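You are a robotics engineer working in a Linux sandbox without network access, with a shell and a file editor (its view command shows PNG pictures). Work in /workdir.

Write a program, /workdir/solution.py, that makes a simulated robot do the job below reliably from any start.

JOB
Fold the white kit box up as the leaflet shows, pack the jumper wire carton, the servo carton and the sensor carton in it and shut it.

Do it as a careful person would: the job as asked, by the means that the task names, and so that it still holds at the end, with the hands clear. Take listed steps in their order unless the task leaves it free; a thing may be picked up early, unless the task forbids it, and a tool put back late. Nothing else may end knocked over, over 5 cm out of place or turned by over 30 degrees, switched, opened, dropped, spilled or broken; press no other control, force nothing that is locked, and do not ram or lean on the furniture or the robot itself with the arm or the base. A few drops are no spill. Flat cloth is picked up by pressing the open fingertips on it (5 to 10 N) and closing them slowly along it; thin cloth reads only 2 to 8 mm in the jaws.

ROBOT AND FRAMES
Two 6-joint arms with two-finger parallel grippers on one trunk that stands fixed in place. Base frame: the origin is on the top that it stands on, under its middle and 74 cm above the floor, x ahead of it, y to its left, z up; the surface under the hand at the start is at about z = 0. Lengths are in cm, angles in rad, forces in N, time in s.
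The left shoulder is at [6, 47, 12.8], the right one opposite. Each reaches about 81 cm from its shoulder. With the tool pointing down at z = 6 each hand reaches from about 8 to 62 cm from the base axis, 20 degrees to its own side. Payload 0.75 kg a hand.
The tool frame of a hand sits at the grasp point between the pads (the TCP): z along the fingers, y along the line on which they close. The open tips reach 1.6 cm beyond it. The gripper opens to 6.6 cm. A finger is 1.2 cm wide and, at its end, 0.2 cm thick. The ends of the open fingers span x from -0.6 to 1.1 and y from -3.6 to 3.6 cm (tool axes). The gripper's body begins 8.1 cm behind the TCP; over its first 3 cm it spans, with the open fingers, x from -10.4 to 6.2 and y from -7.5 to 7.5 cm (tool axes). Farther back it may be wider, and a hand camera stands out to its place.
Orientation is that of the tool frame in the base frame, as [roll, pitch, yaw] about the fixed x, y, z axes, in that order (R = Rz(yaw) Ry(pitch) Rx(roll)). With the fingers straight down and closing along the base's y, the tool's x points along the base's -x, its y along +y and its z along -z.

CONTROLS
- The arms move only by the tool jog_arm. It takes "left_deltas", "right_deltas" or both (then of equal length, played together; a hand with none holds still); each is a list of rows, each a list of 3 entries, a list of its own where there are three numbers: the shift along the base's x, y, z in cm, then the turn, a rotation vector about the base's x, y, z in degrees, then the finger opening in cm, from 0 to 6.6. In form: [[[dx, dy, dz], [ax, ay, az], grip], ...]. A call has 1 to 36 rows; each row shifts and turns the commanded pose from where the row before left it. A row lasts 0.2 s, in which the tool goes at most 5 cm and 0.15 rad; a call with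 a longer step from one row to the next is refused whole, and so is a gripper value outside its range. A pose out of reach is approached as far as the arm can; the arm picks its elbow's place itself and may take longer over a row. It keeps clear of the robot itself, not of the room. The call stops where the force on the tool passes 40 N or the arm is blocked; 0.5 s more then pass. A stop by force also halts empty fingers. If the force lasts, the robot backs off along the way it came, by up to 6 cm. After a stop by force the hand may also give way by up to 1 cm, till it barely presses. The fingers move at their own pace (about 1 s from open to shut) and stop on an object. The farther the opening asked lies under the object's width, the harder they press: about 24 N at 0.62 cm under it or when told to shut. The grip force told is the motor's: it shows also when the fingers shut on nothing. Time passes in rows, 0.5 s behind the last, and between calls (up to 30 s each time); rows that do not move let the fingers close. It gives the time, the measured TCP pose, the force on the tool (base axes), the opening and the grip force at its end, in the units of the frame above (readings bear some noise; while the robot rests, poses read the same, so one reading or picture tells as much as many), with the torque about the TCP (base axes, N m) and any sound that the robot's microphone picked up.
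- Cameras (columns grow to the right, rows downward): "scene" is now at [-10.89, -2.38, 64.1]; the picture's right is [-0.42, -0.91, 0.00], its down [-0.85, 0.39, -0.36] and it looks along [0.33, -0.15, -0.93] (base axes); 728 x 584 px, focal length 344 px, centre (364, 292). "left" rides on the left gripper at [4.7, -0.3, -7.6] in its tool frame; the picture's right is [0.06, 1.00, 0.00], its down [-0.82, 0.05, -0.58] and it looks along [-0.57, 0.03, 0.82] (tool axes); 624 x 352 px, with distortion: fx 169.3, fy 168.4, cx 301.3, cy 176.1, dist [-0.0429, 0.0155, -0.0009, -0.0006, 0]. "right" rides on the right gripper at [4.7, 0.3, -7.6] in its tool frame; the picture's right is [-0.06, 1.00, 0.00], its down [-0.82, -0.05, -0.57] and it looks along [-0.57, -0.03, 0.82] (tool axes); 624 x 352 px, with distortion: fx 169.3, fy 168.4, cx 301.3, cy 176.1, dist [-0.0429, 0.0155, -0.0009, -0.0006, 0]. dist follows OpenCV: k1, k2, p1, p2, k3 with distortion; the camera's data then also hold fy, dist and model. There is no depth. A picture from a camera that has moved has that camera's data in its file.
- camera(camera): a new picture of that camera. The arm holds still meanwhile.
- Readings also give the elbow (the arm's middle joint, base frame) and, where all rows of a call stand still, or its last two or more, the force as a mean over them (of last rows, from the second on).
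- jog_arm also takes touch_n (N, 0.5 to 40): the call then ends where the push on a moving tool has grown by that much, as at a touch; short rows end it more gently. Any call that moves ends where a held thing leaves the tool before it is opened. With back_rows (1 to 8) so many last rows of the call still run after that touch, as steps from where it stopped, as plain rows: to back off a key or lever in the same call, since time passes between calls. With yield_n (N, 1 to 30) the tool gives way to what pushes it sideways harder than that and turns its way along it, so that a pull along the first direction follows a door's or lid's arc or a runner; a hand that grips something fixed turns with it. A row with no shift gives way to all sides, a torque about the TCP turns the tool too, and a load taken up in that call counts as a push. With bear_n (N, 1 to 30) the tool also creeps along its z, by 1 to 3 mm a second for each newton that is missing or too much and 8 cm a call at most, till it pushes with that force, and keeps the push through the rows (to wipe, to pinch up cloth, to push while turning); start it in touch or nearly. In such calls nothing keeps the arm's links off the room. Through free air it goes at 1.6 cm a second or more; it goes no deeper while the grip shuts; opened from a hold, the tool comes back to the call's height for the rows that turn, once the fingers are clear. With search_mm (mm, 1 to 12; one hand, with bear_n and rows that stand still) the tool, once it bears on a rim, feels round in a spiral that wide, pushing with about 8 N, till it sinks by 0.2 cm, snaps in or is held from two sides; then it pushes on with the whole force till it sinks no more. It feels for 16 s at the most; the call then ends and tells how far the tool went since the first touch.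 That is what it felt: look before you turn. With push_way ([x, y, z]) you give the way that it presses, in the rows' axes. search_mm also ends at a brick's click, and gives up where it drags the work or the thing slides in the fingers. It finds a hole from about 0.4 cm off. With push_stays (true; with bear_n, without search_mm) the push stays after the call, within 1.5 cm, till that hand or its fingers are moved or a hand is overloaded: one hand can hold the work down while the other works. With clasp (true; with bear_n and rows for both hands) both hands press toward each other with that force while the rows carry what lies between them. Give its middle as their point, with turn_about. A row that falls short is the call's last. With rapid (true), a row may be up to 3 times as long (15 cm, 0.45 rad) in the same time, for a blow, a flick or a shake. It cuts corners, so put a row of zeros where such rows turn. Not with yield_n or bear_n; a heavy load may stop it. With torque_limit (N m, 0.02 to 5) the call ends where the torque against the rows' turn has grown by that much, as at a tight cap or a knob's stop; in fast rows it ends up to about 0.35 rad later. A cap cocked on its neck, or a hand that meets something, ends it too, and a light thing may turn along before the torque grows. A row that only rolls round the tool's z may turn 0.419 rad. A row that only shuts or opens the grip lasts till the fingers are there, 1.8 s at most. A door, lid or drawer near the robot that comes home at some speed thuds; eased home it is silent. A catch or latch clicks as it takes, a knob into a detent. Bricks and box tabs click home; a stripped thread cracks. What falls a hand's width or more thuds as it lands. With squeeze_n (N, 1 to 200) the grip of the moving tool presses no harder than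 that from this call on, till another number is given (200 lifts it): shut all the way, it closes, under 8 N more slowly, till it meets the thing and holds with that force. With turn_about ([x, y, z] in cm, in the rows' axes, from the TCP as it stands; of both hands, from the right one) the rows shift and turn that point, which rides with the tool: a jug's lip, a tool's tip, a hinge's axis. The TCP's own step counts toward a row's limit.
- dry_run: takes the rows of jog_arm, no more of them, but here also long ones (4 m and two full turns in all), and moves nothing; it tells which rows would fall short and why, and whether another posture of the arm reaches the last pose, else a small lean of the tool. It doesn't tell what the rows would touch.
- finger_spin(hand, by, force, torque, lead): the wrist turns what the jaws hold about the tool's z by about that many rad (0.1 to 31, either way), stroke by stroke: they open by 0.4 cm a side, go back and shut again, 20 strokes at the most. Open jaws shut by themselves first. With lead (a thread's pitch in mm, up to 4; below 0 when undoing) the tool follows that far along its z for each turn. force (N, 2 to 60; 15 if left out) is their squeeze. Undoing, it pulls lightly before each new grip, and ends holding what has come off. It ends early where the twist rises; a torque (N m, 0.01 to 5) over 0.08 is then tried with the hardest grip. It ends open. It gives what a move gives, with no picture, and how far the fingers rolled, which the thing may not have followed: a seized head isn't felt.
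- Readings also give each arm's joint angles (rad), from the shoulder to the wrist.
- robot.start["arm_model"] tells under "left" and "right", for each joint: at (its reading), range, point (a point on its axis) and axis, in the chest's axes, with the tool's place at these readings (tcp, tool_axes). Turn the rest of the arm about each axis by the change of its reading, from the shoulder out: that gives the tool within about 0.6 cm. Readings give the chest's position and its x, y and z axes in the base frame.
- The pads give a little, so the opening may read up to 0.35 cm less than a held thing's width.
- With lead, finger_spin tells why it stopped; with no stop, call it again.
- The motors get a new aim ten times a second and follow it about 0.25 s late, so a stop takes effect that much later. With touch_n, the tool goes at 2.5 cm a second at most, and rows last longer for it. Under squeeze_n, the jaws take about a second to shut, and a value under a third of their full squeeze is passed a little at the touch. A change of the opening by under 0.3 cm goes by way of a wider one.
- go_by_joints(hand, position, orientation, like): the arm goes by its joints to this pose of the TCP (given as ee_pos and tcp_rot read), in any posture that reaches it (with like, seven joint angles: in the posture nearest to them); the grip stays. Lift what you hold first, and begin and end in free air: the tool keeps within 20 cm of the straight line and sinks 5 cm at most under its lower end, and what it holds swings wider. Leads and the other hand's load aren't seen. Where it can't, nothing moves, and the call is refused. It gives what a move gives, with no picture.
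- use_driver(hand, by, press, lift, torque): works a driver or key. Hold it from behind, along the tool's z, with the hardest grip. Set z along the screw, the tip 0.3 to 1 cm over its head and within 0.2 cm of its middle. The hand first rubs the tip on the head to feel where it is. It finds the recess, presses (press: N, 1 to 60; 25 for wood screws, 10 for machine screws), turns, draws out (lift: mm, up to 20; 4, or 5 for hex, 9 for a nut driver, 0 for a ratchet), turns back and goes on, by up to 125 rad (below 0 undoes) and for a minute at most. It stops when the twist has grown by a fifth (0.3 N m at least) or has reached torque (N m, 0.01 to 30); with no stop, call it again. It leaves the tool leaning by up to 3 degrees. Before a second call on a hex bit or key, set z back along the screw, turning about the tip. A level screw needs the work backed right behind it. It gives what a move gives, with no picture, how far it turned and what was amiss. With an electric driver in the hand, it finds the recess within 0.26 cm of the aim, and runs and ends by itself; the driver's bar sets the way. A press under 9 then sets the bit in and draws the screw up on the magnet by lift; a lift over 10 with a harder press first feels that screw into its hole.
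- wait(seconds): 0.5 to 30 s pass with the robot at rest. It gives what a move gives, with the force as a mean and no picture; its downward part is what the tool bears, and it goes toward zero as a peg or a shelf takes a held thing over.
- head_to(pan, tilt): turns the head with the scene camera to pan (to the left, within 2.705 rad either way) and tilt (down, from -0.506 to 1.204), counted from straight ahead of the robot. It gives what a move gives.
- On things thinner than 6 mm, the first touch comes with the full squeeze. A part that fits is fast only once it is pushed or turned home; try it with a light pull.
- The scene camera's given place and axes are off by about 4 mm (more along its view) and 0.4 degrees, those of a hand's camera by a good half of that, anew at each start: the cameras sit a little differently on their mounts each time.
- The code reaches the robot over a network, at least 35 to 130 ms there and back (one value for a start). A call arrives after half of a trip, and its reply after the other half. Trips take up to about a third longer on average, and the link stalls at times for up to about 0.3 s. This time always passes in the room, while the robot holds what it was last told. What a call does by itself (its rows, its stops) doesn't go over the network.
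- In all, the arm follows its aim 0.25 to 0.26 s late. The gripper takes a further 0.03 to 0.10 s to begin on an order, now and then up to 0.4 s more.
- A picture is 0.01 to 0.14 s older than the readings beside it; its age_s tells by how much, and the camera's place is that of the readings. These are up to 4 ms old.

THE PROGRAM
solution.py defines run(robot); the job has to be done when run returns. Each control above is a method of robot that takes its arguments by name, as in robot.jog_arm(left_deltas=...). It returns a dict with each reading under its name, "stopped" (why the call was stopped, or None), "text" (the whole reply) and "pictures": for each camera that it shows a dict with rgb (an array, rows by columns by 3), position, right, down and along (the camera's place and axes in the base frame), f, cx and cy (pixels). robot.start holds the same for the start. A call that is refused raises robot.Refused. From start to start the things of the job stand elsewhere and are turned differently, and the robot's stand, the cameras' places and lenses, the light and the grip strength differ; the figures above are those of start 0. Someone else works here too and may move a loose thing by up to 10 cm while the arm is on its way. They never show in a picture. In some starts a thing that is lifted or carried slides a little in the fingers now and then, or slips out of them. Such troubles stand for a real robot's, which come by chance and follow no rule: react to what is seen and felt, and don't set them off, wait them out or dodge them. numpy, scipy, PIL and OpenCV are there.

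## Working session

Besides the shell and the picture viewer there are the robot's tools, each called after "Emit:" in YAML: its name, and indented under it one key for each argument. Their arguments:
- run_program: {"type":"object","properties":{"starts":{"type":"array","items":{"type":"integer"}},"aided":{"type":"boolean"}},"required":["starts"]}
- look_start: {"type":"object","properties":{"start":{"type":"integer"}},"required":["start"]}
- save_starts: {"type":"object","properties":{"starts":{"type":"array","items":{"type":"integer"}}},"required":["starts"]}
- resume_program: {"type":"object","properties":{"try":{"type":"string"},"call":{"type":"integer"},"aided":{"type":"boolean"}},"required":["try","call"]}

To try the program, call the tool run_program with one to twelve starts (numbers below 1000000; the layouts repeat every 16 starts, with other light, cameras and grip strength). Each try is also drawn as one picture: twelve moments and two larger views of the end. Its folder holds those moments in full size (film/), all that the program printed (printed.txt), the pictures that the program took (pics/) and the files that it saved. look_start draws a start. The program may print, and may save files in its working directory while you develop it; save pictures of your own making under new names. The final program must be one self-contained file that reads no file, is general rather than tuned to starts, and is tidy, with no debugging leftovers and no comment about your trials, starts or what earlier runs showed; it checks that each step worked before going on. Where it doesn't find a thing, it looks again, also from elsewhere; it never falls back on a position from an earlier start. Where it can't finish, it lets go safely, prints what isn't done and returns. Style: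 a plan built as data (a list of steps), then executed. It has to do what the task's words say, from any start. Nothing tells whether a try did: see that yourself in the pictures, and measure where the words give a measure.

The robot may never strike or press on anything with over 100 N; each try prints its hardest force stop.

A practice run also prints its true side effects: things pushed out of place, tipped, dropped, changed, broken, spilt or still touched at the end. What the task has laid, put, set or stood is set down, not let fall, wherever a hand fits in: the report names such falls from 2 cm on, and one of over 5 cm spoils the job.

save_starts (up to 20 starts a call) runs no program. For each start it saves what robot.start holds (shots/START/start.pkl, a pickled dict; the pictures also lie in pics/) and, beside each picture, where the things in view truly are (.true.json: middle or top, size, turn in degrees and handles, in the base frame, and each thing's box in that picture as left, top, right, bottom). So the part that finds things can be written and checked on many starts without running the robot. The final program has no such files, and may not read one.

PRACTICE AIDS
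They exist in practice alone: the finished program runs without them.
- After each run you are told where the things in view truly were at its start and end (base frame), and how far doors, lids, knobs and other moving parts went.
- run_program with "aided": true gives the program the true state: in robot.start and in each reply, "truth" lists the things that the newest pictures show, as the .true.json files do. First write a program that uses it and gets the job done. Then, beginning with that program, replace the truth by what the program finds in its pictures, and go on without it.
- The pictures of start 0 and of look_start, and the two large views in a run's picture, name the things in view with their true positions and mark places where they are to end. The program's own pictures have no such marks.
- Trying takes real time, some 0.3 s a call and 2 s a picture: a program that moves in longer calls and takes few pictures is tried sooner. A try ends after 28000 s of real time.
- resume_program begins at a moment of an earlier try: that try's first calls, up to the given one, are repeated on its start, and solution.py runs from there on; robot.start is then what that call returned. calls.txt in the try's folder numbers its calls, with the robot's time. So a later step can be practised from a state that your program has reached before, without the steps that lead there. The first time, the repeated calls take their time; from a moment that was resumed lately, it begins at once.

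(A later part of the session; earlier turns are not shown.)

```bash
cd /workdir && cat src/58_job* src/60_steps*
```

```text
# ---------------------------------------------------------------- looking about, moving the box and the cartons

HEAD = [(0, 1.2), (0.35, 1.1), (-0.35, 1.1), (0, 0.95)]  # pan and tilt, the usual one first
CARRY = 6.8  # how high a carton is lifted
LEANS = (0, 22, -22)  # of a hand that takes a carton


def grasp(lying, flip, lean, grip):
    """The pose that has the fingers on a carton's long sides."""
    axes = turn(Z, lying.yaw + flip) @ slant(0, lean)
    return Pose(lying.p + 0.7 * Z - axes @ TIP, axes, grip)


class Job(Hands):
    """What all steps share."""

    def __init__(self, robot):
        super().__init__(robot)
        self.head, self.packed = None, {}

    def surveys(self):
        """Views of the table from the head with the hands out of the way: the usual one, then others."""
        for hand in HANDS:
            self.park(hand)
        for aim in HEAD:
            if aim != self.head:
                self.call("head_to", pan=aim[0], tilt=aim[1])
                self.head = aim
            yield Survey(self.view("scene"), robot_bodies({hand: self.pose(hand) for hand in HANDS}))

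    def begin(self):
        """Finds the blank, the table and what stands on it, and learns from the blank how the hands are off."""
        for hand in HANDS:
            self.anchor(hand)
        self.move({hand: sweep(hand, self.pose(hand), parked(hand)) for hand in HANDS}, 4)
        survey = self.find_box(Box(*WORK), 99, range(0, 360, 3))
        self.find_cartons(survey.view, CARTONS)
        known = survey.outlines(self.box) + [hull(cast(survey.view, carton_solid(*one).points)) for one in self.cartons.items()]
        table = survey.table()
        self.room = Room(table, survey.heights(table, known))
        self.belief.see("scene", survey.view)
        for hand in HANDS:
            self.calibrate(hand)

    def calibrate(self, hand):
        site = self.site
        end = site.end(hand)
        for height, yaw, u in ((18, 180, 4), (11, 90 * end, 11), (8, 180 - 45 * end, -3)):
            poses = [site.pose(vec(u + du, v * end, height), slant(yaw, 0, 15 * end), OPEN)
                     for v in (9, 15, 21, 27, 33) for du in (0, -6, 6, 12)]
            pose = next((pose for pose in poses if self.clearance(hand, pose) > 1.8), None)
            if pose:
                self.travel(hand, pose)
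                self.look(hand, slide=0)
        self.park(hand)

    def find_box(self, box, reach=14, turns=range(-36, 37, 3)):
        """Looks for the box round where it was, then everywhere. Gives the survey that shows it."""
        for survey in self.surveys():
            score, (x, y, yaw) = survey.find_box(box, reach, turns)
            self.say(f"   find {score:.2f} {x:.1f} {y:.1f} {yaw:.0f}")  # DEV
            if score > 0.22:
                if norm(vec(x, y, 0) - self.box.centre) > 1.3 or abs(yaw - self.box.yaw) > 3.5:
                    for key, value, doubt in (("x", x, 0.7), ("y", y, 0.7), ("yaw", yaw, 2)):
                        self.belief.expect(key, value, doubt)
                return survey
            reach = 99
        raise Trouble("the box can't be found")

    def find_cartons(self, view, names):
        for name in names:
            lying = find_carton(view, name)
            if lying:
                inside = np.abs(self.box.own(lying.p)).max() < 8
                (self.packed if inside else self.cartons)[name] = lying
                (self.cartons if inside else self.packed).pop(name, None)

    def seek(self, name):
        """Looks about for a carton whose place isn't known."""
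        views = (survey.view for survey in self.surveys())
        while name not in self.cartons:
            view = next(views, None)
            if not view:
                raise Trouble(f"the {name} can't be found")
            self.find_cartons(view, [name])

    def locate(self, shapes=()):
        """Finds the box and the cartons anew. The box may have taken one of the shapes."""
        view = self.find_box(self.box).view
        self.look("scene", [{}, *shapes], view, 0.5)
        self.find_cartons(view, CARTONS)
        self.show("located")  # DEV

    def make_room(self, steps):
        """Brings the box to where one of the steps can be done. Gives that step and the ways to do its parts."""
        for _ in range(14):
            places = Places(self.site, self.room, self.cartons)
            _, need, place = places.best([Need(step, self) for step in steps])
            legs, there = places.route(place), Shifts(self.box.centre, places.shifts.moves[place])
            self.say(f"plan {need.step} room {need.room(self.room, there)[0]:.1f} move {there.moves[0]} legs {[len(m) for _, m in legs]}")  # DEV
            if need.room(self.room, there)[0] < 0.3:
                raise Trouble(f"there is no room for {need.step}")
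            ways = need.ways(self.room, there)
            passed = Shifts(self.box.centre, np.vstack([moves for _, moves in legs] + [there.moves]))
            taken = np.vstack([*passed.of(places.points), there.of(need.ground(ways))[0]])
            in_the_way = [name for name, lying in self.cartons.items() if gaps(taken, STAY, name, lying)[0] < 1.2]
            if in_the_way:
                self.put_aside(in_the_way[0], taken)
            elif legs:
                self.carry_box(*legs[0])
            else:
                return need.step, ways
            self.locate()
        raise Trouble("the box won't go where it should")

    def carry_box(self, way, moves):
        """Takes hold of the box and leads it through the moves."""
        box = self.box
        for hand, (pose,) in way.poses.items():
            if way.pinched:
                self.pinch(hand, pose)
            else:
                self.press(hand, carried(pose, box, self.box), force=15)
        places = [Box(*(vec(*box.centre[:2], box.yaw) + move)) for move in moves[1:]]
        paths = {hand: [carried(pose, box, place)._replace(grip=0) for place in places] for hand, (pose,) in way.poses.items()}
        drag = moves[-1] - moves[max(0, len(moves) - 3)]
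        pushes = {hand: self.arms[hand].push + 3 * vec(*drag[:2], 0) / (norm(drag[:2]) + 0.1) for hand in paths}
        self.move(paths, 1.0, None if way.pinched else pushes, free=False)
        self.show("carried", *paths)  # DEV
        for key, value in zip(("x", "y", "yaw"), (*places[-1].centre[:2], places[-1].yaw)):
            self.belief.expect(key, value, 3 if key == "yaw" else 1)
        for hand, path in paths.items():
            last = path[-1]._replace(grip=3) if way.pinched else self.pose(hand)
            self.stroke(hand, *[last] * 3 * way.pinched, lifted(last, 4))

    def grasps(self, name):
        """The ways to take a carton where it lies: hand, flip and lean, with the room that they leave."""
        lying = self.cartons[name]
        things = panel_solids(self.box) + [carton_solid(*one) for one in self.cartons.items() if one[0] != name]
        for hand, flip, lean in itertools.product(HANDS, (0, 180), LEANS):
            poses = [lifted(grasp(lying, flip, lean, OPEN), height) for height in (0, CARRY)]
            room = min(AMPLE, 1 + self.room.for_hand(hand, poses)[0], 1.5 + off_things(hand, poses[0], things))
            if room > 0.8:
                yield hand, flip, lean, room - abs(lean) / 60

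    def put_aside(self, name, taken):
        """Takes a carton to a free spot, far out of the way of the taken points."""
        lying, site, options = self.cartons[name], self.site, []
        spots = GROUND[::6, ::6].reshape(-1, 3)
        others = [carton_solid(*one).points for one in self.cartons.items() if one[0] != name]
        free = np.min([Room.read(self.room.table, spots), Room.read(self.room.space, spots + Z),
                       *(spatial.cKDTree(points[:, :2]).query(spots[:, :2])[0] - 1 for points in [taken] + others)], 0)
        spots = spots[free > CARTONS[name].size[0] / 2 + 3]
        shifts = Shifts(lying.p, [(*(spot - lying.p)[:2], angle) for spot in spots for angle in (0, 45, -45, 90, -90)])
        out = np.repeat(np.minimum(-site.mirror * spots[:, 1] - 0.1 * np.abs(spots[:, 0] - 22), 42), 5)
        for hand, flip, lean, room in self.grasps(name):
            rooms = self.room.for_hand(hand, [lifted(grasp(lying, flip, lean, OPEN), z) for z in (0, CARRY)], shifts)
            worth = 20 * np.minimum(rooms, 2) + 20 * room + out - np.abs(shifts.moves[:, 2]) / 45 - 999 * (rooms < 1)
            options += [(worth[k], hand, flip, lean, k) for k in np.argsort(-worth)[:1] if worth[k] > -500]
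        if not options:
            raise Trouble(f"the {name} can't be put out of the way")
        _, hand, flip, lean, k = max(options)
        goal = Lying(lying.p + shifts.moves[k] * (1, 1, 0), lying.yaw + shifts.moves[k, 2])
        self.say("   aside", name, hand, flip, lean, goal)  # DEV
        self.pick(hand, name, flip, lean)
        self.travel(hand, lifted(grasp(goal, flip, lean, 0), CARRY))
        self.set_down(hand, grasp(goal, flip, lean, OPEN))
        self.cartons[name] = goal

    def pick(self, hand, name, flip, lean):
        lying, width = self.cartons[name], CARTONS[name].size[1]
        self.travel(hand, lifted(grasp(lying, flip, lean, OPEN), 6))
        near = find_carton(self.view(hand), name)
        self.say("   near", near, self.things.get(name, {}).get("centre"), self.things.get(name, {}).get("yaw"))  # DEV
        if not near or norm(near.p - lying.p) > 3:
            raise Trouble(f"the {name} isn't where it was")
        lying = near._replace(yaw=lying.yaw + (near.yaw - lying.yaw + 90) % 180 - 90)
        self.stroke(hand, *[lifted(grasp(lying, flip, lean, OPEN), z) for z in (3, 0)], *[grasp(lying, flip, lean, 0)] * 4, step=1.5)
        self.show("gripped", hand)  # DEV
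        if abs(self.arms[hand].gap - width + 0.1) > 0.6:
            raise Trouble(f"the fingers have missed the {name}")
        self.load = name
        del self.cartons[name]
        self.stroke(hand, lifted(grasp(lying, flip, lean, 0), CARRY), step=2)

    def set_down(self, hand, pose):
        """Lowers the carton in the fingers to the pose, and opens them as that has it."""
        if abs(self.arms[hand].gap - CARTONS[self.load].size[1] + 0.1) > 0.6:
            raise Trouble(f"the {self.load} has slipped out")
        self.stroke(hand, *[lifted(pose, z, 0) for z in (5, 0, 0)], step=1.5, push=-2 * Z)
        self.show("down", hand)  # DEV
        self.load = None
        self.stroke(hand, pose, pose, pose, lifted(pose, CARRY), step=2)

    def scoop(self, hand, edge, pushes, out, axes):
        """Lifts a flat panel so that it stays ajar: a fingertip on the table presses against its edge, till the card
        gives way a little, and takes it along the given places of the edge, pushing as told at each."""
        def pose(point):
            return self.site.pose(point + (sole(axes) - HALF) * Z, axes, OPEN, out)

        def sunk():
            return (self.fingertip(hand, out) - edge[0]) @ out

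        self.hover(hand, pose(edge[0] + 0.55 * out), 2)
        self.stroke(hand, *[pose(edge[0] + 0.55 * out)] * 2, step=0.7, push=-3 * Z)
        down = self.pose(hand)
        self.say("   touch", self.fingertip(hand, out) - edge[0])  # DEV
        self.belief.touch(self.arms[hand], (self.site.at(self.fingertip(hand, out)) - down.p) @ down.R, sole(axes) - 0.05)
        way = self.site.R @ out
        self.stroke(hand, *[pose(edge[0] - 0.1 * out)] * 3, push=-8 * way - 1.5 * Z)
        for _ in range(3):
            if sunk() < -0.2 or self.strain() > 33:
                break
            self.bear(hand, -3.5 * way)
        self.show(f"pressed {_}", hand, other(hand), finger=out)  # DEV
        self.stroke(hand, *[pose(point + sunk() * out) for point in edge[1:]], push=pushes @ self.site.R.T, step=1.2)
        self.stroke(hand, pose(edge[-1] + 1.3 * unit(edge[-1] - edge[0] + 6 * out)), step=0.7)
        self.belief.loosen({"x": 0.3, "y": 0.3, "yaw": 1})

    def clear_hands(self):
        """Lets go with both hands, the one that works before the one that holds."""
        self.load = None
        for hand in sorted(HANDS, key=lambda hand: -self.arms[hand].push[2]):
            self.back_off(hand)

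# ---------------------------------------------------------------- folding the walls

class Step:
    """A step tells the ways to do each of its parts, the shapes that the box passes on the way, and those in which it
    may be left. It is judged by what the box then looks like."""

    def shapes(self, site):
        return []

    def outcomes(self, site):
        return []

    def upset(self, site):
        """The creases that a mishap may have bent."""
        return []


def with_holders(site, ways, holders):
    """Each way of a working hand, joined with those poses of the other hand that hold the card and leave it room."""
    joined, panels = [], panel_solids(site.box)
    holders = [(hand, [pose, lifted(pose, 6)], 2.7 + off_things(hand, pose, panels)) for hand, pose in holders]
    for way in ways:
        (worker, work), = way.poses.items()
        for k, (hand, held, free) in enumerate(holder for holder in holders if holder[0] != worker):
            room = min(between_hands({worker: pose, hand: held[0]}) for pose in work)
            joined.append(Way(**{**vars(way), "poses": {worker: work, hand: held}, "hand": worker, "held": held[0],
                                 "worth": min(way.worth - 0.05 * k, room + 1, free)}))
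    return joined


class Bend(Step):
    """A panel is lifted off the table and bent over so far that it springs back to where it should rest."""

    LIFT = [2, 5, 10, 17, 25, 33, 41, 49]

    def __init__(self, part, s, crease, width, top, seconds, rest):
        self.part, self.s, self.crease, self.width = part, s, crease, width
        self.top, self.seconds, self.rest = top, seconds, rest
        self.out = s * X if s else Y

    def __str__(self):
        return "the " + {1: "far ", -1: "near ", 0: ""}[self.s] + self.part

    def done(self, job):
        return (job.site.fold(self.part, self.s) > self.rest - 14
                or any(job.box.folds[ear] > 70 for ear in self.ears(job.site)))

    def ears(self, site):
        return [name for name in FOLDS if PANELS[name].parent == site.name(self.part, self.s)]

    def shapes(self, site):
        return [{site.name(self.part, self.s): angle} for angle in (12, 45, 90)]

    def outcomes(self, site):
        return [{site.name(self.part, self.s): angle} for angle in (0, 20, 40, 60)]

    def axes(self, way, lean):
        along = way.along * (lean - 7)
        return slant(way.yaw, self.s * lean, along) if self.s else slant(way.yaw, 0, lean)

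    def pose(self, site, way, degrees, beyond):
        """The pose that has the outer fingertip under the panel."""
        point = swing(way.hinge, self.out, degrees, self.width + beyond, 0.1)
        return site.pose(point, self.axes(way, way.lean), 3.0, self.out)

    def parts(self, job):
        site, ways = job.site, []
        for hand, offset, lean, flip in itertools.product((site.back, site.front), (0, 4), (26, 16), (0, 180)):
            end = site.end(hand)
            if self.s:
                v = (22.5 if self.part == "wing" else 0) + offset * end
                way = Way({}, hinge=vec(self.crease * self.s, v, HALF), yaw=90 * end + flip, along=0.6 * end, lean=lean)
                holders = [(other(hand), pressing(site, other(hand), (3.5 - self.crease) * self.s, v, tilt, -10 * self.s))
                           for tilt in (32, 44)]
            elif end > 0:
                way = Way({}, hinge=vec(offset, self.crease, HALF), yaw=180 + flip, along=0, lean=lean)
                holders = [(site.front, pressing(site, site.front, offset, 18.5, tilt)) for tilt in (32, 44)]
            else:
                continue
            edges = [swing(way.hinge, self.out, angle, self.width + 0.6) for angle in (0, self.LIFT[-1])]
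            work = [site.pose(edge, self.axes(way, 7), OPEN, self.out) for edge in edges]
            work += [self.pose(site, way, *at) for at in ((40, 1.5), (4, 1), (80, -0.9), (self.top, -0.9))]
            way.poses, way.worth = {hand: work}, AMPLE - offset / 40 - (26 - lean) / 30 - flip / 900
            ways += with_holders(site, [way], holders)
        return [ways]

    def do(self, job, way):
        def pose(degrees, beyond=-0.9):
            return self.pose(job.site, way, degrees, beyond)

        hand, name, along = way.hand, job.site.name(self.part, self.s), np.cross(Z, self.out)
        job.press(other(hand), way.held, self.out)
        way.hinge = way.hinge + along * ((job.fingertip(other(hand)) - way.hinge) @ along)
        edge = [swing(way.hinge, self.out, angle, self.width) for angle in [0] + self.LIFT]
        pushes = np.array([(0.07 * angle - 8) * swing(0, self.out, angle / 2, 1) for angle in self.LIFT])
        for _ in range(6):
            start = max(4, job.box.folds[name] - 12)
            if start < 10:
                job.scoop(hand, edge, pushes, self.out, self.axes(way, 7))
                job.stroke(hand, pose(40, 1.5), pose(20, 1.2), step=1.5)
            else:
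                job.travel(hand, pose(start, 2))
            job.stroke(hand, pose(start, 1), *map(pose, np.arange(start, 100, 8)), pose(100))
            job.look(hand, [{name: 0}, {name: 92}])
            job.show("scooped")  # DEV
            if job.box.folds[name] > 35:
                break
            job.lift(hand)
        else:
            raise Trouble("its edge can't be caught")
        job.stroke(hand, *map(pose, np.linspace(106, self.top, 8)))
        for _ in range(7):
            tip = job.fingertip(hand, self.out) - way.hinge
            self.reached = math.degrees(math.atan2(tip[2], tip @ self.out))  # DEV
            job.show(f"over {self.reached:.1f}", hand, finger=self.out)  # DEV
            if math.degrees(math.atan2(tip[2], tip @ self.out)) > self.top - 3 or job.strain() > 33:
                break
            job.bear(hand, 3.5 * job.site.R @ swing(0, self.out, self.top + 90, 1))
        job.call("wait", seconds=self.seconds)
        job.assume({name: self.rest}, 8 if self.part == "side" else 4)
        job.assume({ear: -30 for ear in self.ears(job.site)}, 14)
        back = 0.45 * self.top
        job.stroke(hand, *map(pose, np.linspace(self.top - 10, back, 6)), pose(back, 1.5), step=2)
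        job.park(hand)
        job.lift(other(hand), 6)


class Ear(Step):
    """An ear is pinched and turned about its crease."""

    TOP, SECONDS = 150, 20

    def __init__(self, s, end):
        self.s, self.end, self.part = s, end, "back ear" if end > 0 else "front ear"

    def __str__(self):
        return "the " + ("far " if self.s > 0 else "near ") + self.part

    def done(self, job):
        return job.site.fold(self.part, self.s) > 70

    def upset(self, site):
        return [site.name("side", self.s), site.name(self.part, self.s)]

    def pose(self, site, way, degrees, grip, side=89):
        ear = named(self.part, self.s)
        shape = Box(0, 0, 0, {named("side", self.s): side, ear: degrees})
        axes = shape.frames[ear][0] @ frame(-self.s * X, -self.s * self.end * way.flip * Z)
        return site.pose(shape.on(ear, (12.1 * self.s, 12.4 * self.end, 0)), axes, grip)

    def parts(self, job):
        site, ways = job.site, []
        for hand, flip in itertools.product(HANDS, (1, -1)):
            way = Way({}, AMPLE - 0.1 * (flip < 0) - 0.2 * (site.end(hand) != self.end), flip=flip)
            angles = np.linspace(site.fold(self.part, self.s), self.TOP, 7)
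            way.poses = {hand: [self.pose(site, way, angle, 2.6) for angle in angles]}
            ways.append(way)
        spots = {site.front: [(-3 * self.s, -11.2, 32), (-3 * self.s, -17, 32), (-5 * self.s, -17, 44)],
                 site.back: [(-3 * self.s, 11.2, 20), (-3 * self.s, 18, 20), (-5 * self.s, 24, 32)]}
        return [with_holders(site, ways, [(hand, pressing(site, hand, *spot)) for hand in HANDS for spot in spots[hand]])]

    def do(self, job, way):
        def pose(degrees, grip=0):
            return self.pose(job.site, way, degrees, grip)

        hand, name, side = way.hand, job.site.name(self.part, self.s), job.site.name("side", self.s)
        job.press(other(hand), way.held)
        job.belief.loosen({name: 10, side: 2})
        job.hover(hand, pose(job.box.folds[name], 4.6), 4)
        start = job.box.folds[name]
        job.pinch(hand, self.pose(job.site, way, start, 4.6, job.box.folds[side]))
        job.assume({name: 10}, 20)
        job.stroke(hand, *map(pose, np.linspace(start + 10, self.TOP, 18)), step=1.2)
        job.call("wait", seconds=self.SECONDS)
        job.show("top", hand)  # DEV
        if not job.has_card(hand):
            raise Trouble("it has slipped out")
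        job.assume({name: 90, side: 90}, 2)
        job.stroke(hand, *map(pose, np.linspace(self.TOP - 10, 90, 6)), *[pose(90, 2.6)] * 3, lifted(pose(90, 2.6), 4), step=1.2)
        job.park(hand)
        job.lift(other(hand), 6)


def front(wall, top, inner):
    return {"front": wall, "top": top, "inner": inner}


def on_inner_wall(u, folds, along, under=0.2):
    """The point on the inner wall's outer face, so far from its crease."""
    return Box(0, 0, 0, front(*folds)).on("inner", (u, -14.45 - along, -under))


def front_ways(site, stops):
    """The ways to work at the front, through stops of place, lean and opening, with the floor held down."""
    ways = [Way({site.front: [site.pose(vec(0, v, z), slant(yaw, 0, lean), grip, -Y) for v, z, lean, grip in stops]},
                AMPLE - yaw / 900, yaw=yaw) for yaw in (0, 180)]
    return with_holders(site, ways, [(site.back, pressing(site, site.back, 0, 5, lean)) for lean in (22, 33)])


class RaiseFront(Step):
    """The front wall is raised by the inner wall's edge, so that the crease under the top strip gives way first."""

    LIFT = [(0, 0, 0), (0, 1, 1), (0, 2.5, 2.5), (0, 5, 5), (1, 9, 9), (4, 13, 13), (9, 20, 14), (15, 32, 14), (22, 48, 14),
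            (28, 62, 14)]
    PUSHES = [8, 8, 8, 7, 5, 4, 4, 4, 4]
    OVER = [(0, 5, 2), (8, 14, 4), (20, 22, 8), (41, 34, 12), (60, 48, 14), (76, 62, 14), (86, 72, 14)]

    def __str__(self):
        return "the front wall"

    def done(self, job):
        return job.box.folds["front"] > 25

    def shapes(self, site):
        return [front(28, 62, 14), front(4, 13, 13)]

    def outcomes(self, site):
        return [front(0, 0, 0), front(39, 31, 0)]

    def parts(self, job):
        return [front_ways(job.site, [(-20, 0.1, -7, OPEN), (-11, 9, -7, OPEN), (-17, 9.5, -24, 3),
                                      (-20.6, 0.7, -24, 3), (-6, 11, -24, 3)])]

    def do(self, job, way):
        def pose(point):
            return job.site.pose(point, slant(way.yaw, 0, -24), 3, -Y)

        hand = way.hand
        job.press(other(hand), way.held, -Y)
        u = job.fingertip(other(hand))[0]
        over = [on_inner_wall(u, folds, 3.8) for folds in self.OVER]
        for _ in range(6):
            job.scoop(hand, [on_inner_wall(u, folds, 4.95, 0) for folds in self.LIFT], np.outer(self.PUSHES, Y), -Y,
                      slant(way.yaw, 0, -7))
            job.stroke(hand, *[pose(vec(u, v, z)) for v, z in ((-17, 9.5), (-20.5, 5.5), (-20.6, 0.7))], step=2)
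            job.show("ajar")  # DEV
            job.stroke(hand, *map(pose, over))
            job.look(hand, [front(0, 0, 0), front(89, 66, 10)])
            job.show("scooped")  # DEV
            if job.box.folds["front"] > 45:
                break
            job.lift(hand)
        else:
            raise Trouble("its edge can't be caught")
        job.call("wait", seconds=2)
        job.assume(front(39, 31, 0))
        job.stroke(hand, *map(pose, over[:1:-1]), step=1.5)
        job.lift(hand, 4)
        job.park(hand)
        job.lift(other(hand), 6)


class RollFront(Step):
    """One finger backs the front wall while the other turns the inner wall in over the ears. Both walls are then
    pinched low down and rocked till the tabs click into the floor."""

    # The three creases, then how far from its crease the inner wall is pushed, and the tool's lean.
    ROLL = [(70, 55, 12, 4, 25), (86, 80, 15, 3.8, 25), (86, 95, 25, 3.5, 25), (86, 95, 48, 3.2, 17), (86, 92, 62, 3.2, 6)]
    ROCK = [-4, 7, -6, 10, -8, 12, -10, 12, -12, 12]

    def __str__(self):
        return "the inner wall"

    def done(self, job):
        return job.box.folds["inner"] > 80

    def outcomes(self, site):
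        return [front(39, 31, 0), front(52, 56, 32)]

    def parts(self, job):
        return [front_ways(job.site, [(-18.5, 3.5, -25, 4.4), (-9, 5, -25, 4.8), (-11, 2, 5, 4.2), (-9, 1.4, -12, 1), (-9, 1.4, 12, 1)])]

    def do(self, job, way):
        def roll(wall, top, inner, along, lean):
            tip = on_inner_wall(u, (wall, top, inner), along)
            gap = np.clip((tip[1] + 9.3) / math.cos(lean * DEG), 1.2, 5) if wall > 80 else 4.4
            return job.site.pose(tip, slant(way.yaw, 0, -lean), gap, Y)

        def low(grip, lean, z=1.4):
            return job.site.pose(vec(u, -9.0 + max(grip, 1.4) / 2, z), slant(way.yaw, 0, lean), grip)

        hand, clicks = way.hand, job.clicks
        job.press(other(hand), way.held)
        u, (wall, top, inner) = job.fingertip(other(hand))[0], (job.box.folds[name] for name in front(0, 0, 0))
        job.travel(hand, roll(wall - 16, top - 10, inner, 4, 25))
        job.look(hand)
        job.assume(front(52, 56, 32), 10)
        for stop in [(wall, top, inner, 4, 25)] + self.ROLL:
            job.stroke(hand, roll(*stop), step=0.6)
            job.show(str(np.round(stop)), hand, finger=Y)  # DEV
        job.stroke(hand, *[low(4.2, 0, 2.8)] * 3, *[low(4.2, 5)] * 2)
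        job.stroke(hand, *[low(grip, 5) for grip in (3.4, 2.6, 1.8, 1.0, 0, 0)])
        job.show("shut", hand)  # DEV
        for lean in self.ROCK:
            if job.clicks > clicks:
                job.assume(front(90, 85, 95), 2)
                break
            job.stroke(hand, *[low(0, lean)] * 2)
            job.show(f"rock {lean}", hand)  # DEV
        job.stroke(hand, *[low(3, 0)] * 4, low(3, 0, 7.5))
        job.park(hand)
        job.lift(other(hand), 6)
```

```bash
cd /workdir && cat src/70_pack* src/90_main* src/x_dev* src/55_place*
```

```text
# ---------------------------------------------------------------- packing and shutting

class Pack(Step):
    """A carton is laid on the box's floor, lengthwise from front to back."""

    def __init__(self, name, u, v):
        self.name, self.place = name, vec(u, v, 2 * HALF)

    def __str__(self):
        return "the " + self.name

    def done(self, job):
        return self.name in job.packed

    def pose(self, site, end, lean):
        return grasp(Lying(site.at(self.place), site.box.yaw + 90), end, lean, CARTONS[self.name].size[1] + 1)

    def parts(self, job):
        job.seek(self.name)
        poses = {(hand, end, lean): [lifted(self.pose(job.site, end, lean), height) for height in (0, CARRY)]
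                 for hand in HANDS for end in (0, 180) for lean in LEANS}
        ways = [Way({hand: poses[hand, end, lean]}, room, hand=hand, flip=flip, end=end, lean=lean)
                for hand, flip, lean, room in job.grasps(self.name) for end in (0, 180)]
        if not ways:
            raise Trouble("no hand can take it")
        return [ways]

    def do(self, job, way):
        job.pick(way.hand, self.name, way.flip, way.lean)
        job.hover(way.hand, self.pose(job.site, way.end, way.lean)._replace(grip=0), CARRY)
        job.set_down(way.hand, self.pose(job.site, way.end, way.lean))
        job.find_cartons(job.view(way.hand), [self.name])


def lid(back, top):
    return {"back": back, "lid": top}


class Lid(Step):
    """One hand holds the box down by its front while the other lifts the lid by its flap and pushes it over. The first
    then cups lid and flap, tucks them in and presses the lid down, while the other backs the box."""

    PUSH = [(32, 2.2), (28.3, 2), (23.5, 7), (17.5, 11), (13, 13), (9, 14), (5.8, 13.6), (7.3, 8.8), (5, 8.5), (2.5, 9), (1, 9.7)]
    ROUND = [(3, 12), (12, 9), (11.5, 3.8), (9.1, 3.8)]
    TUCK = [(65, 80), (67, 100), (69, 116), (74, 116)]  # the lid's angle and the flap's
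    DOWN = [(76, -42), (78, -25), (80, -8), (85, 5), (90, 8)]  # the lid's angle and the tool's lean

    def __str__(self):
        return "the lid"

    def done(self, job):
        return job.box.folds["back"] + job.box.folds["lid"] > 172

    def shapes(self, site):
        return [lid(*angles) for angles in ((15, 0), (35, 0), (55, 0), (70, 10), (90, 15), (90, 40), (90, 65))]

    def outcomes(self, site):
        return [lid(0, 0), lid(16, 0), lid(37, 40), lid(80, 75)]

    def hold(self, site):
        axes = slant(90, 0, -42)
        return site.pose(vec(0, -7.5, 5.4 + sole(axes)), axes, 5)

    def pinch(self, site, way, back, grip):
        flap = site.fold("flap")
        shape = Box(0, 0, 0, {"back": back, "flap": flap})
        return site.pose(shape.on("flap", (0, 32.5, 0)), slant(way.yaw, 0, 90 - flap - back), grip)

    def poke(self, site, v, z):
        return site.pose(vec(0, v, z), slant(-90, 0, 45))

    def cup(self, site, way, top, flap, clear=0.0):
        shape = Box(0, 0, 0, {"back": 89, "lid": top, "flap": flap})
        upper, lower = shape.on("lid", (0, 27.4, -0.35 - clear)), shape.on("flap", (0, 32.7, -0.2 - clear))
        across = upper - lower
        return site.pose((upper + lower) / 2, slant(way.yaw, 0, -math.degrees(math.atan2(across[2], across[1]))), norm(across))

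    def press(self, site, way, top, lean):
        return site.pose(Box(0, 0, 0, lid(89, top)).on("lid", (0, 27.4, -0.35)), slant(way.yaw, 0, lean), 3.4, Y)

    def parts(self, job):
        site, lifts, tucks = job.site, *([Way({}, AMPLE - 0.4 * k, yaw=yaw) for k, yaw in enumerate((180, 0))] for _ in range(2))
        pokes = [self.poke(site, *at) for at in (self.PUSH[0], self.PUSH[3], self.PUSH[-1], self.ROUND[-1])]
        for lift, tuck in zip(lifts, tucks):
            lift.poses = {site.back: [self.pinch(site, lift, back, 3) for back in (0, 18, 36, 54)] + pokes}
            tuck.poses = {site.front: [self.hold(site), self.cup(site, tuck, 60, 62), self.cup(site, tuck, *self.TUCK[-1]),
                                       self.press(site, tuck, *self.DOWN[-1])]}
        return [lifts, tucks]

    def do(self, job, lift, tuck):
        job.press(job.site.front, self.hold(job.site))
        job.show("held", job.site.front)  # DEV
        if job.box.folds["back"] < 9:
            self.set_ajar(job, lift)
        self.shut(job, tuck)

    def set_ajar(self, job, way):
        def pose(back, grip=0):
            return self.pinch(job.site, way, back, grip)

        hand = job.site.back
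        job.pinch(hand, pose(0, 3))
        job.stroke(hand, *map(pose, np.linspace(4, 54, 12)), step=1.5)
        job.call("wait", seconds=5)
        job.show("back", *HANDS)  # DEV
        job.assume(lid(16, 0))
        free = pose(20, 3)
        job.stroke(hand, *map(pose, (45, 36, 27, 20)), *[free] * 3, free._replace(p=free.p - 4 * free.R[:, 2]), step=1.5)

    def shut(self, job, way):
        pusher, tucker = job.site.back, job.site.front
        job.hover(pusher, self.poke(job.site, *self.PUSH[0]), 3)
        job.stroke(pusher, *[self.poke(job.site, *at) for at in self.PUSH], step=0.8)
        job.show("pushed", *HANDS)  # DEV
        job.assume(lid(90, 58), 2)
        held = job.pose(tucker)
        job.stroke(tucker, *[held._replace(p=held.p + job.site.R @ (0, v, z)) for v, z in ((-1, 1.2), (-7, 3), (-8, 12))], step=2)
        job.belief.loosen({"x": 0.3, "y": 0.6, "yaw": 1, "flap": 3})
        job.stroke(tucker, *sweep(tucker, job.pose(tucker), lifted(self.cup(job.site, way, 60, 62, 0.5), 3)), step=3)
        job.look(tucker)
        job.stroke(tucker, self.cup(job.site, way, 60, 62, 0.5), self.cup(job.site, way, 64, 64))
        job.show("cupped", tucker)  # DEV
        job.assume(lid(37, 40), 8)
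        job.stroke(pusher, *[self.poke(job.site, *at) for at in self.ROUND], step=1.5)
        for angles in self.TUCK:
            job.stroke(tucker, self.cup(job.site, way, *angles), step=0.5)
            job.show(str(angles), *HANDS)  # DEV
        for angles in self.DOWN:
            job.stroke(tucker, self.press(job.site, way, *angles), step=0.6)
            job.show(str(angles), tucker)  # DEV
        job.bear(tucker, -5 * Z)
        job.call("wait", seconds=10)
        job.assume({**lid(88, 92), "flap": 88}, 3)
        job.lift(tucker, 8)
        job.stroke(pusher, self.poke(job.site, 13, 5))


# ---------------------------------------------------------------- the plan

# The groups are done in this order, the steps within a group in any.
PLAN = [
    [Bend("side", s, crease=9.15, width=5.11, top=152, seconds=30, rest=94) for s in (1, -1)],
    [Ear(s, end) for end in (1, -1) for s in (1, -1)],
    [RaiseFront()],
    [RollFront()],
    [Pack("jumper wire carton", -3.3, 1.2)],
    [Pack("servo carton", 3.2, 4.2)],
    [Pack("sensor carton", 3.2, -3.0)],
    [Bend("wing", s, crease=8.7, width=4.05, top=160, seconds=25, rest=100) for s in (1, -1)],
    [Bend("flap", 0, crease=30.04, width=4.22, top=122, seconds=0.5, rest=63)],
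    [Lid()],
]
TRIES = 7  # for each step


def undone(job):
    """The steps that are left, in their groups."""
    return [left for group in PLAN if (left := [step for step in group if not step.done(job)])]


def attempt(job, steps):
    """Tries one of the steps, and looks at what has come of it. Gives the step."""
    step = steps[0]
    try:
        step, ways = job.make_room(steps)
        job.say(f"== {step}", *[f"{k}={v:.1f}" if isinstance(v, float) else f"{k}={v}" for way in ways for k, v in vars(way).items() if k not in ("poses", "held", "along")])  # DEV
        step.do(job, *ways)
    except Trouble as trouble:
        print(f"Trouble with {step}: {trouble}.")
        job.show("trouble", *HANDS)  # DEV
        job.clear_hands()
        job.belief.loosen(dict.fromkeys(step.upset(job.site), 15))
    job.locate(step.outcomes(job.site))
    return step


def run(robot):
    job, tries = Job(robot), Counter()
    try:
        job.begin()
        while undone(job) and max(tries.values(), default=0) < TRIES:
            tries[attempt(job, undone(job)[0])] += 1
    except Trouble as trouble:
        print(f"Giving up: {trouble}.")
        job.clear_hands()
    left = ", ".join(str(step) for group in undone(job) for step in group)
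    print(f"Not done: {left}." if left else "The box is folded, packed and shut.")

# ================= DEV ONLY
import pickle, copy, os, traceback, time as _time
np.set_printoptions(precision=2, suppress=True, linewidth=200)
_out = open("out.txt", "w")
_print = print
def print(*a): _print(*a, file=_out, flush=True)
TN={'front wall':'front','wall top':'top','inner wall':'inner','back wall':'back','lid flap':'flap','right lid wing':'right wing','left lid wing':'left wing'}
SHORT={'front':'F','top':'T','inner':'I','back':'B','lid':'L','flap':'P','right side':'Sr','left side':'Sl','right front ear':'fr','left front ear':'fl','right back ear':'br','left back ear':'bl','right wing':'Wr','left wing':'Wl'}
MAXT = 3
_Room = Room.__init__
def _room(s, table, heights): s.given = (table, heights.astype(np.float16)); _Room(s, table, heights)
Room.__init__ = _room
class Job(Job):
    def __init__(s, robot):
        s.robot = robot; s.log = []; s.hist = []; s.true = {}; s.things = {}; s.tilt = 0; s.calls = 0; s.shown = {}; s.fresh = set()
        t = robot.start["time_s"]; s.resumed = t > 1; globals()["A"] = s
        if s.resumed:
            import glob
            H = min((h for f in glob.glob("/workdir/states/*.pkl") for h in pickle.load(open(f, "rb"))),
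                    key=lambda h: abs(h[0] - t) * 0.01 + np.abs(h[2] - np.r_[robot.start["left_ee_pos"], robot.start["right_ee_pos"]]).sum() + h[3] * -1e-13)
            s.hist = [H]; print("resumed", H[0], t); s.restore(H[1]); s.reply = robot.start
        else:
            super().__init__(robot)
        s.note(robot.start)
    def begin(s):
        if not s.resumed: super().begin(); s.mark(); s.show("begun")
    def dump(s):
        d = {k: v for k, v in s.__dict__.items() if k not in ("robot", "log", "hist", "reply", "arms", "belief", "room", "resumed")}
        d["arms"] = {h: {**a.__dict__, "aim": tuple(a.aim)} for h, a in s.arms.items()}; d["belief"] = s.belief.__dict__
        def plain(v):
            if isinstance(v, tuple) and hasattr(v, "_fields"): return ("NT", type(v).__name__, [plain(x) for x in v])
            if isinstance(v, dict): return {k: plain(x) for k, x in v.items()}
            if isinstance(v, list): return [plain(x) for x in v]
            return v
        return {**copy.deepcopy(plain(d)), "room": s.room.given}
    def restore(s, d):
        def rich(v):
            if isinstance(v, tuple) and len(v) == 3 and isinstance(v[0], str) and v[0] == "NT": return globals()[v[1]](*[rich(x) for x in v[2]])
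            if isinstance(v, dict): return {k: rich(x) for k, x in v.items()}
            if isinstance(v, list): return [rich(x) for x in v]
            return v
        d = rich(copy.deepcopy(d)); s.arms = {}; table, heights = d.pop("room"); s.room = Room(table, heights.astype(float))
        for h, a in d.pop("arms").items():
            s.arms[h] = Arm.__new__(Arm); s.arms[h].__dict__.update(a); s.arms[h].aim = Pose(*a["aim"])
        s.belief = Belief.__new__(Belief); s.belief.__dict__.update(d.pop("belief")); s.__dict__.update(d)
    def mark(s): s.hist.append((s.reply["time_s"], s.dump(), np.r_[s.reply["left_ee_pos"], s.reply["right_ee_pos"]], _time.time()))
    def locate(s, *a): super().locate(*a); s.mark()
    def note(s, r):
        for t in r.get("truth", []):
            k = t["name"].replace("white kit box ", ""); k = TN.get(k, k)
            if k == "white kit box": s.true.update(x=t["centre"][0], y=t["centre"][1], yaw=t["yaw"]); s.tilt = t["tilt"]
            elif k in FOLDS: s.true[k] = t["now"]
            else: s.things[k] = t
    def call(s, control, **a):
        s.calls += 1; r = super().call(control, **a); s.note(r)
        extra = [l for l in r.get("text", "").split("\n") if l and not l.startswith(("time_s", "left_", "right_", "chest", "head", "left joints", "right joints", "stops so far", "truth"))]
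        if extra and control != "camera": print("   !", r.get("time_s"), [e[:110] for e in extra])
        if control == "camera":
            cam = a["camera"]; pic = dict(r["pictures"][cam]); pic["rgb"] = cv2.imencode(".jpg", pic["rgb"], [cv2.IMWRITE_JPEG_QUALITY, 97, cv2.IMWRITE_JPEG_SAMPLING_FACTOR, cv2.IMWRITE_JPEG_SAMPLING_FACTOR_444])[1]
            s.log.append(dict(cam=cam, n=s.calls, pic=pic, r={k: v for k, v in s.reply.items() if k not in ("pictures", "truth", "text")}, true=dict(s.true), things=dict(s.things), x=s.belief.x.copy(), P=s.belief.P.astype(np.float32), mounts=s.belief.mounts))
        return r
    def say(s, *a): print(*a)
    def errs(s):
        B = s.belief; e = {k: (B.x[B.KEYS.index(k)] - v + 180) % 360 - 180 for k, v in s.true.items()}
        if not e: return "(%.1f,%.1f,%.0f)" % tuple(B.x[:3])
        return "err(%.2f,%.2f,%.1f) " % tuple(e.get(k, 0) for k in ("x", "y", "yaw")) + " ".join(f"{SHORT[k]}{v:+.0f}" for k, v in e.items() if k in FOLDS and abs(v) > 3)
    def sighted(s, S, votes):
        L = s.log[-1]; L.update(x1=s.belief.x.copy(), uv=S.uv.astype(np.float32), good=S.good)
        print(f"   look#{s.calls} {L['cam'][0]} {sum(S.found.values())}/{sum(S.shown.values())} bad={(votes[S.view.cover(s.box)] < 0).sum() / (1 + np.abs(votes[S.view.cover(s.box)]).sum()):.2f} d={(L['x1'] - L['x'])[:3].round(1)}", s.errs())
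    troubles = 0
    def show(s, tag, *hs, finger=None):
        if tag == "trouble":
            s.troubles += 1
            if s.troubles > MAXT: s.show("last trouble", *hs); raise RuntimeError("enough")
        txt = ""; b = s.site; T = s.true; old = s.shown
        for h in hs:
            txt += f" |{h[0]} {s.fingertip(h, finger).round(2)} F={(s.arms[h].force @ b.R).round().astype(int)} g={s.arms[h].gap:.2f}"
        print(f"#{s.calls} {s.reply['time_s']:.0f}s {tag} ({T.get('x')},{T.get('y')},{T.get('yaw')},t{s.tilt})", " ".join(f"{SHORT[k]}={v:.0f}" for k, v in T.items() if k in FOLDS and abs(v - old.get(k, 0)) > 1.5), txt)
        s.shown = {k: (v if abs(v - old.get(k, 0)) > 1.5 else old.get(k, 0)) for k, v in T.items()}
    def rooms(s, tag, h, poses):
        o = other(h); print("   room", tag, "hands %.1f room %.1f spare %.2f low %.1f" % (min(between_hands({h: p, o: s.pose(o)}) for p in poses), s.room.for_hand(h, poses)[0], min(spare(joints(h, p.p, p.R)) for p in poses), min(gripper(p).points[:, 2].min() for p in poses)), "tip", tip_of(poses[-1]))
_run = run
def run(robot):
    try: _run(robot)
    except Exception: print("\n".join(l for l in traceback.format_exc().split("\n") if "~~" not in l and "^^" not in l)[-900:])
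    A.show("END"); print(A.true)
    pickle.dump(A.log, open("log.pkl", "wb")); pickle.dump(A.hist, open("state.pkl", "wb"))

# ---------------------------------------------------------------- where to put the box for a step

AMPLE = 2.5  # more room than this is of no use


class Way:
    """One way to do a part of a step: each hand's telling poses, what it is worth at best, and its settings."""

    def __init__(self, poses, worth=AMPLE, **settings):
        self.poses, self.worth = poses, worth
        self.__dict__.update(settings)


def rooms_of(ways, room, shifts):
    """The room that each way leaves, for each shift of the box."""
    known = {}
    for way in ways:
        for hand, poses in way.poses.items():
            if id(poses) not in known:
                known[id(poses)] = room.for_hand(hand, poses, shifts)
    return np.array([np.min([known[id(poses)] for poses in way.poses.values()], 0).clip(max=AMPLE) + way.worth - AMPLE
                     for way in ways])


class Need:
    """The room that a step takes at the box."""

    def __init__(self, step, job):
        site = job.site
        self.step, self.box, self.parts = step, site.box, step.parts(job)
        self.points = thinned(np.vstack([panel_points(site.box.folded(folds)) for folds in [{}] + step.shapes(site)]))

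    def room(self, room, shifts=STAY):
        return np.min([room.for_box(self.box, self.points, shifts)]
                      + [rooms_of(ways, room, shifts).max(0) for ways in self.parts], 0)

    def ways(self, room, shifts=STAY):
        """The best way for each part, at one place."""
        return [ways[np.argmax(rooms_of(ways, room, shifts))] for ways in self.parts]

    def ground(self, ways=None):
        """The points near the table that the box and the hands pass."""
        poses = [pose for way in ways or [ways[0] for ways in self.parts] for poses in way.poses.values() for pose in poses]
        points = np.vstack([self.points] + [gripper(pose).points for pose in poses])
        return points[points[:, 2] < 3.5]


def gaps(points, shifts, name, lying):
    """How far a carton lies from the points, for each shift of them."""
    length, width, _ = CARTONS[name].size
    spine = lying.p + np.outer((-0.5, 0, 0.5), turn(Z, lying.yaw) @ X) * (length - width + 1)
    return spatial.cKDTree(points[:, :2]).query(shifts.undone(spine)[..., :2])[0].min(1) - width / 2 - 0.5


def crowding(points, shifts, cartons):
    """How many cartons lie among the points, for each shift of them."""
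    return sum(gaps(points, shifts, *carton) < 1.5 for carton in cartons.items())


class Places:
    """The places to which the box can be taken, as a grid round where it is, with the cheapest route to each."""

    def __init__(self, site, room, cartons):
        self.site, self.room, self.cartons, box = site, room, cartons, site.box
        here = vec(*box.centre[:2], (box.yaw + 90) % 180 - 90)
        axes = [step * np.arange(min(0, math.ceil((low - at) / step)), max(0, (high - at) // step) + 1)
                for at, (low, high, step) in zip(here, ((0, 38, 2), (-28, 28, 2), (-45, 45, 7)))]
        grid = np.stack(np.meshgrid(*axes, indexing="ij"), -1)
        self.shifts = Shifts(box.centre, grid)
        self.here, self.skew = np.argmin(np.abs(self.shifts.moves).sum(1)), np.abs(self.shifts.moves[:, 2] + here[2])
        self.points, self.carriers = thinned(panel_points(box)), carriers(site)
        self.link(np.arange(len(self.skew)).reshape(grid.shape[:3]))

    def link(self, index):
        """Finds the routes in a graph with a layer for each way to hold the box, and a first one for none."""
        free = self.room.for_box(self.site.box, self.points, self.shifts)
        toll = 1 + 12 * np.maximum(0, 2 - free) + 3 * crowding(self.points, self.shifts, self.cartons)
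        passable, count, edges = free > min(0.5, free[self.here] - 0.2), index.size, []
        padded = np.pad(index, 1, constant_values=-1)
        for layer, (way, room) in enumerate(zip(self.carriers, rooms_of(self.carriers, self.room, self.shifts)), 1):
            held = np.append(passable & (room > 0.8), False)
            nodes = np.flatnonzero(held)
            edges += [(nodes, nodes + layer * count, np.full(len(nodes), way.cost)),
                      (nodes + layer * count, nodes, np.ones(len(nodes)))]
            for step in itertools.product((-1, 0, 1), repeat=3):
                if any(step) and (way.turns or not step[2]):
                    ends = np.roll(padded, step, (0, 1, 2))[1:-1, 1:-1, 1:-1].ravel()[nodes]
                    a, b = nodes[held[ends]], ends[held[ends]]
                    edges.append((a + layer * count, b + layer * count, 2 * norm(step) * (toll[b] + AMPLE - room[b])))
        a, b, cost = (np.concatenate(column) for column in zip(*edges))
        graph = sparse.csr_matrix((cost, (a, b)), shape=(count * (len(self.carriers) + 1),) * 2)
        cost, self.before = sparse.csgraph.dijkstra(graph, indices=self.here, return_predecessors=True)
        self.cost = cost[:count]

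    def best(self, needs):
        """The cheapest pair of a step's need and a place for it, as cost, need and place's number."""
        order, best = np.argsort(self.cost)[:np.isfinite(self.cost).sum()], (np.inf,)
        for batch in np.split(order, range(1, len(order), 400)):
            shifts = Shifts(self.site.box.centre, self.shifts.moves[batch])
            for need in needs:
                if self.cost[batch[0]] < best[0]:
                    room = need.room(self.room, shifts)
                    cost = (self.cost[batch] + 20 * (AMPLE - room) + 150 * np.maximum(0, 1.2 - room)
                            + 0.6 * self.skew[batch] + 25 * crowding(need.ground(), shifts, self.cartons))
                    best = min(best, (cost.min(), need, batch[np.argmin(cost)]), key=lambda option: option[0])
        return best

    def route(self, place):
        """The legs to a place: each a way to hold the box and the moves that it passes."""
        nodes, count = [place], len(self.cost)
        while nodes[0] != self.here:
            nodes.insert(0, self.before[nodes[0]])
        return [(self.carriers[layer - 1], self.shifts.moves[np.array(list(run)) % count])
                for layer, run in itertools.groupby(nodes, lambda node: node // count) if layer]


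def pressing(site, hand, u, v, lean=32, lean_u=0):
    """The pose in which a hand's shut fingertips rest on flat card, as it leans toward its own end of the box."""
    end = site.end(hand)
    axes = slant(90 * end, lean_u, lean * end)
    return site.pose(vec(u, v, 2 * HALF + sole(axes)), axes)


def carriers(site):
    """The ways to take hold of the box: to pinch a wall that stands, or to press on the card and drag it."""
    def pinch(hand, point, yaw):
        return Way({hand: [site.pose(point, slant(yaw), 3.0)]}, turns=True, pinched=True, cost=20)

    def drag(spots, cost):
        poses = {hand: [pressing(site, hand, *spot)] for hand, spot in spots.items()}
        return Way(poses, turns=len(spots) > 1, pinched=False, cost=cost)

    ways = [drag({site.back: (0, 18, 16)}, 45)]
    if site.fold("front") > 80:
        return ways + [pinch(site.front, vec(0, -8.3, 2.8), yaw) for yaw in (0, 180)]
    for s, hand in itertools.product((1, -1), HANDS):
        if site.fold("side", s) > 70:
            ways += [pinch(hand, vec(9.15 * s, 0, 3), yaw) for yaw in (90, -90)]
    return ways + [drag({site.back: (2, 4, 16)}, 35), drag({site.front: (2, 3, 25)}, 35),
                   drag({site.back: (2, 22, 20), site.front: (2, -5, 32)}, 35),
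                   drag({site.back: (2, 20, 20), site.front: (4, -17, 32)}, 40)]
```

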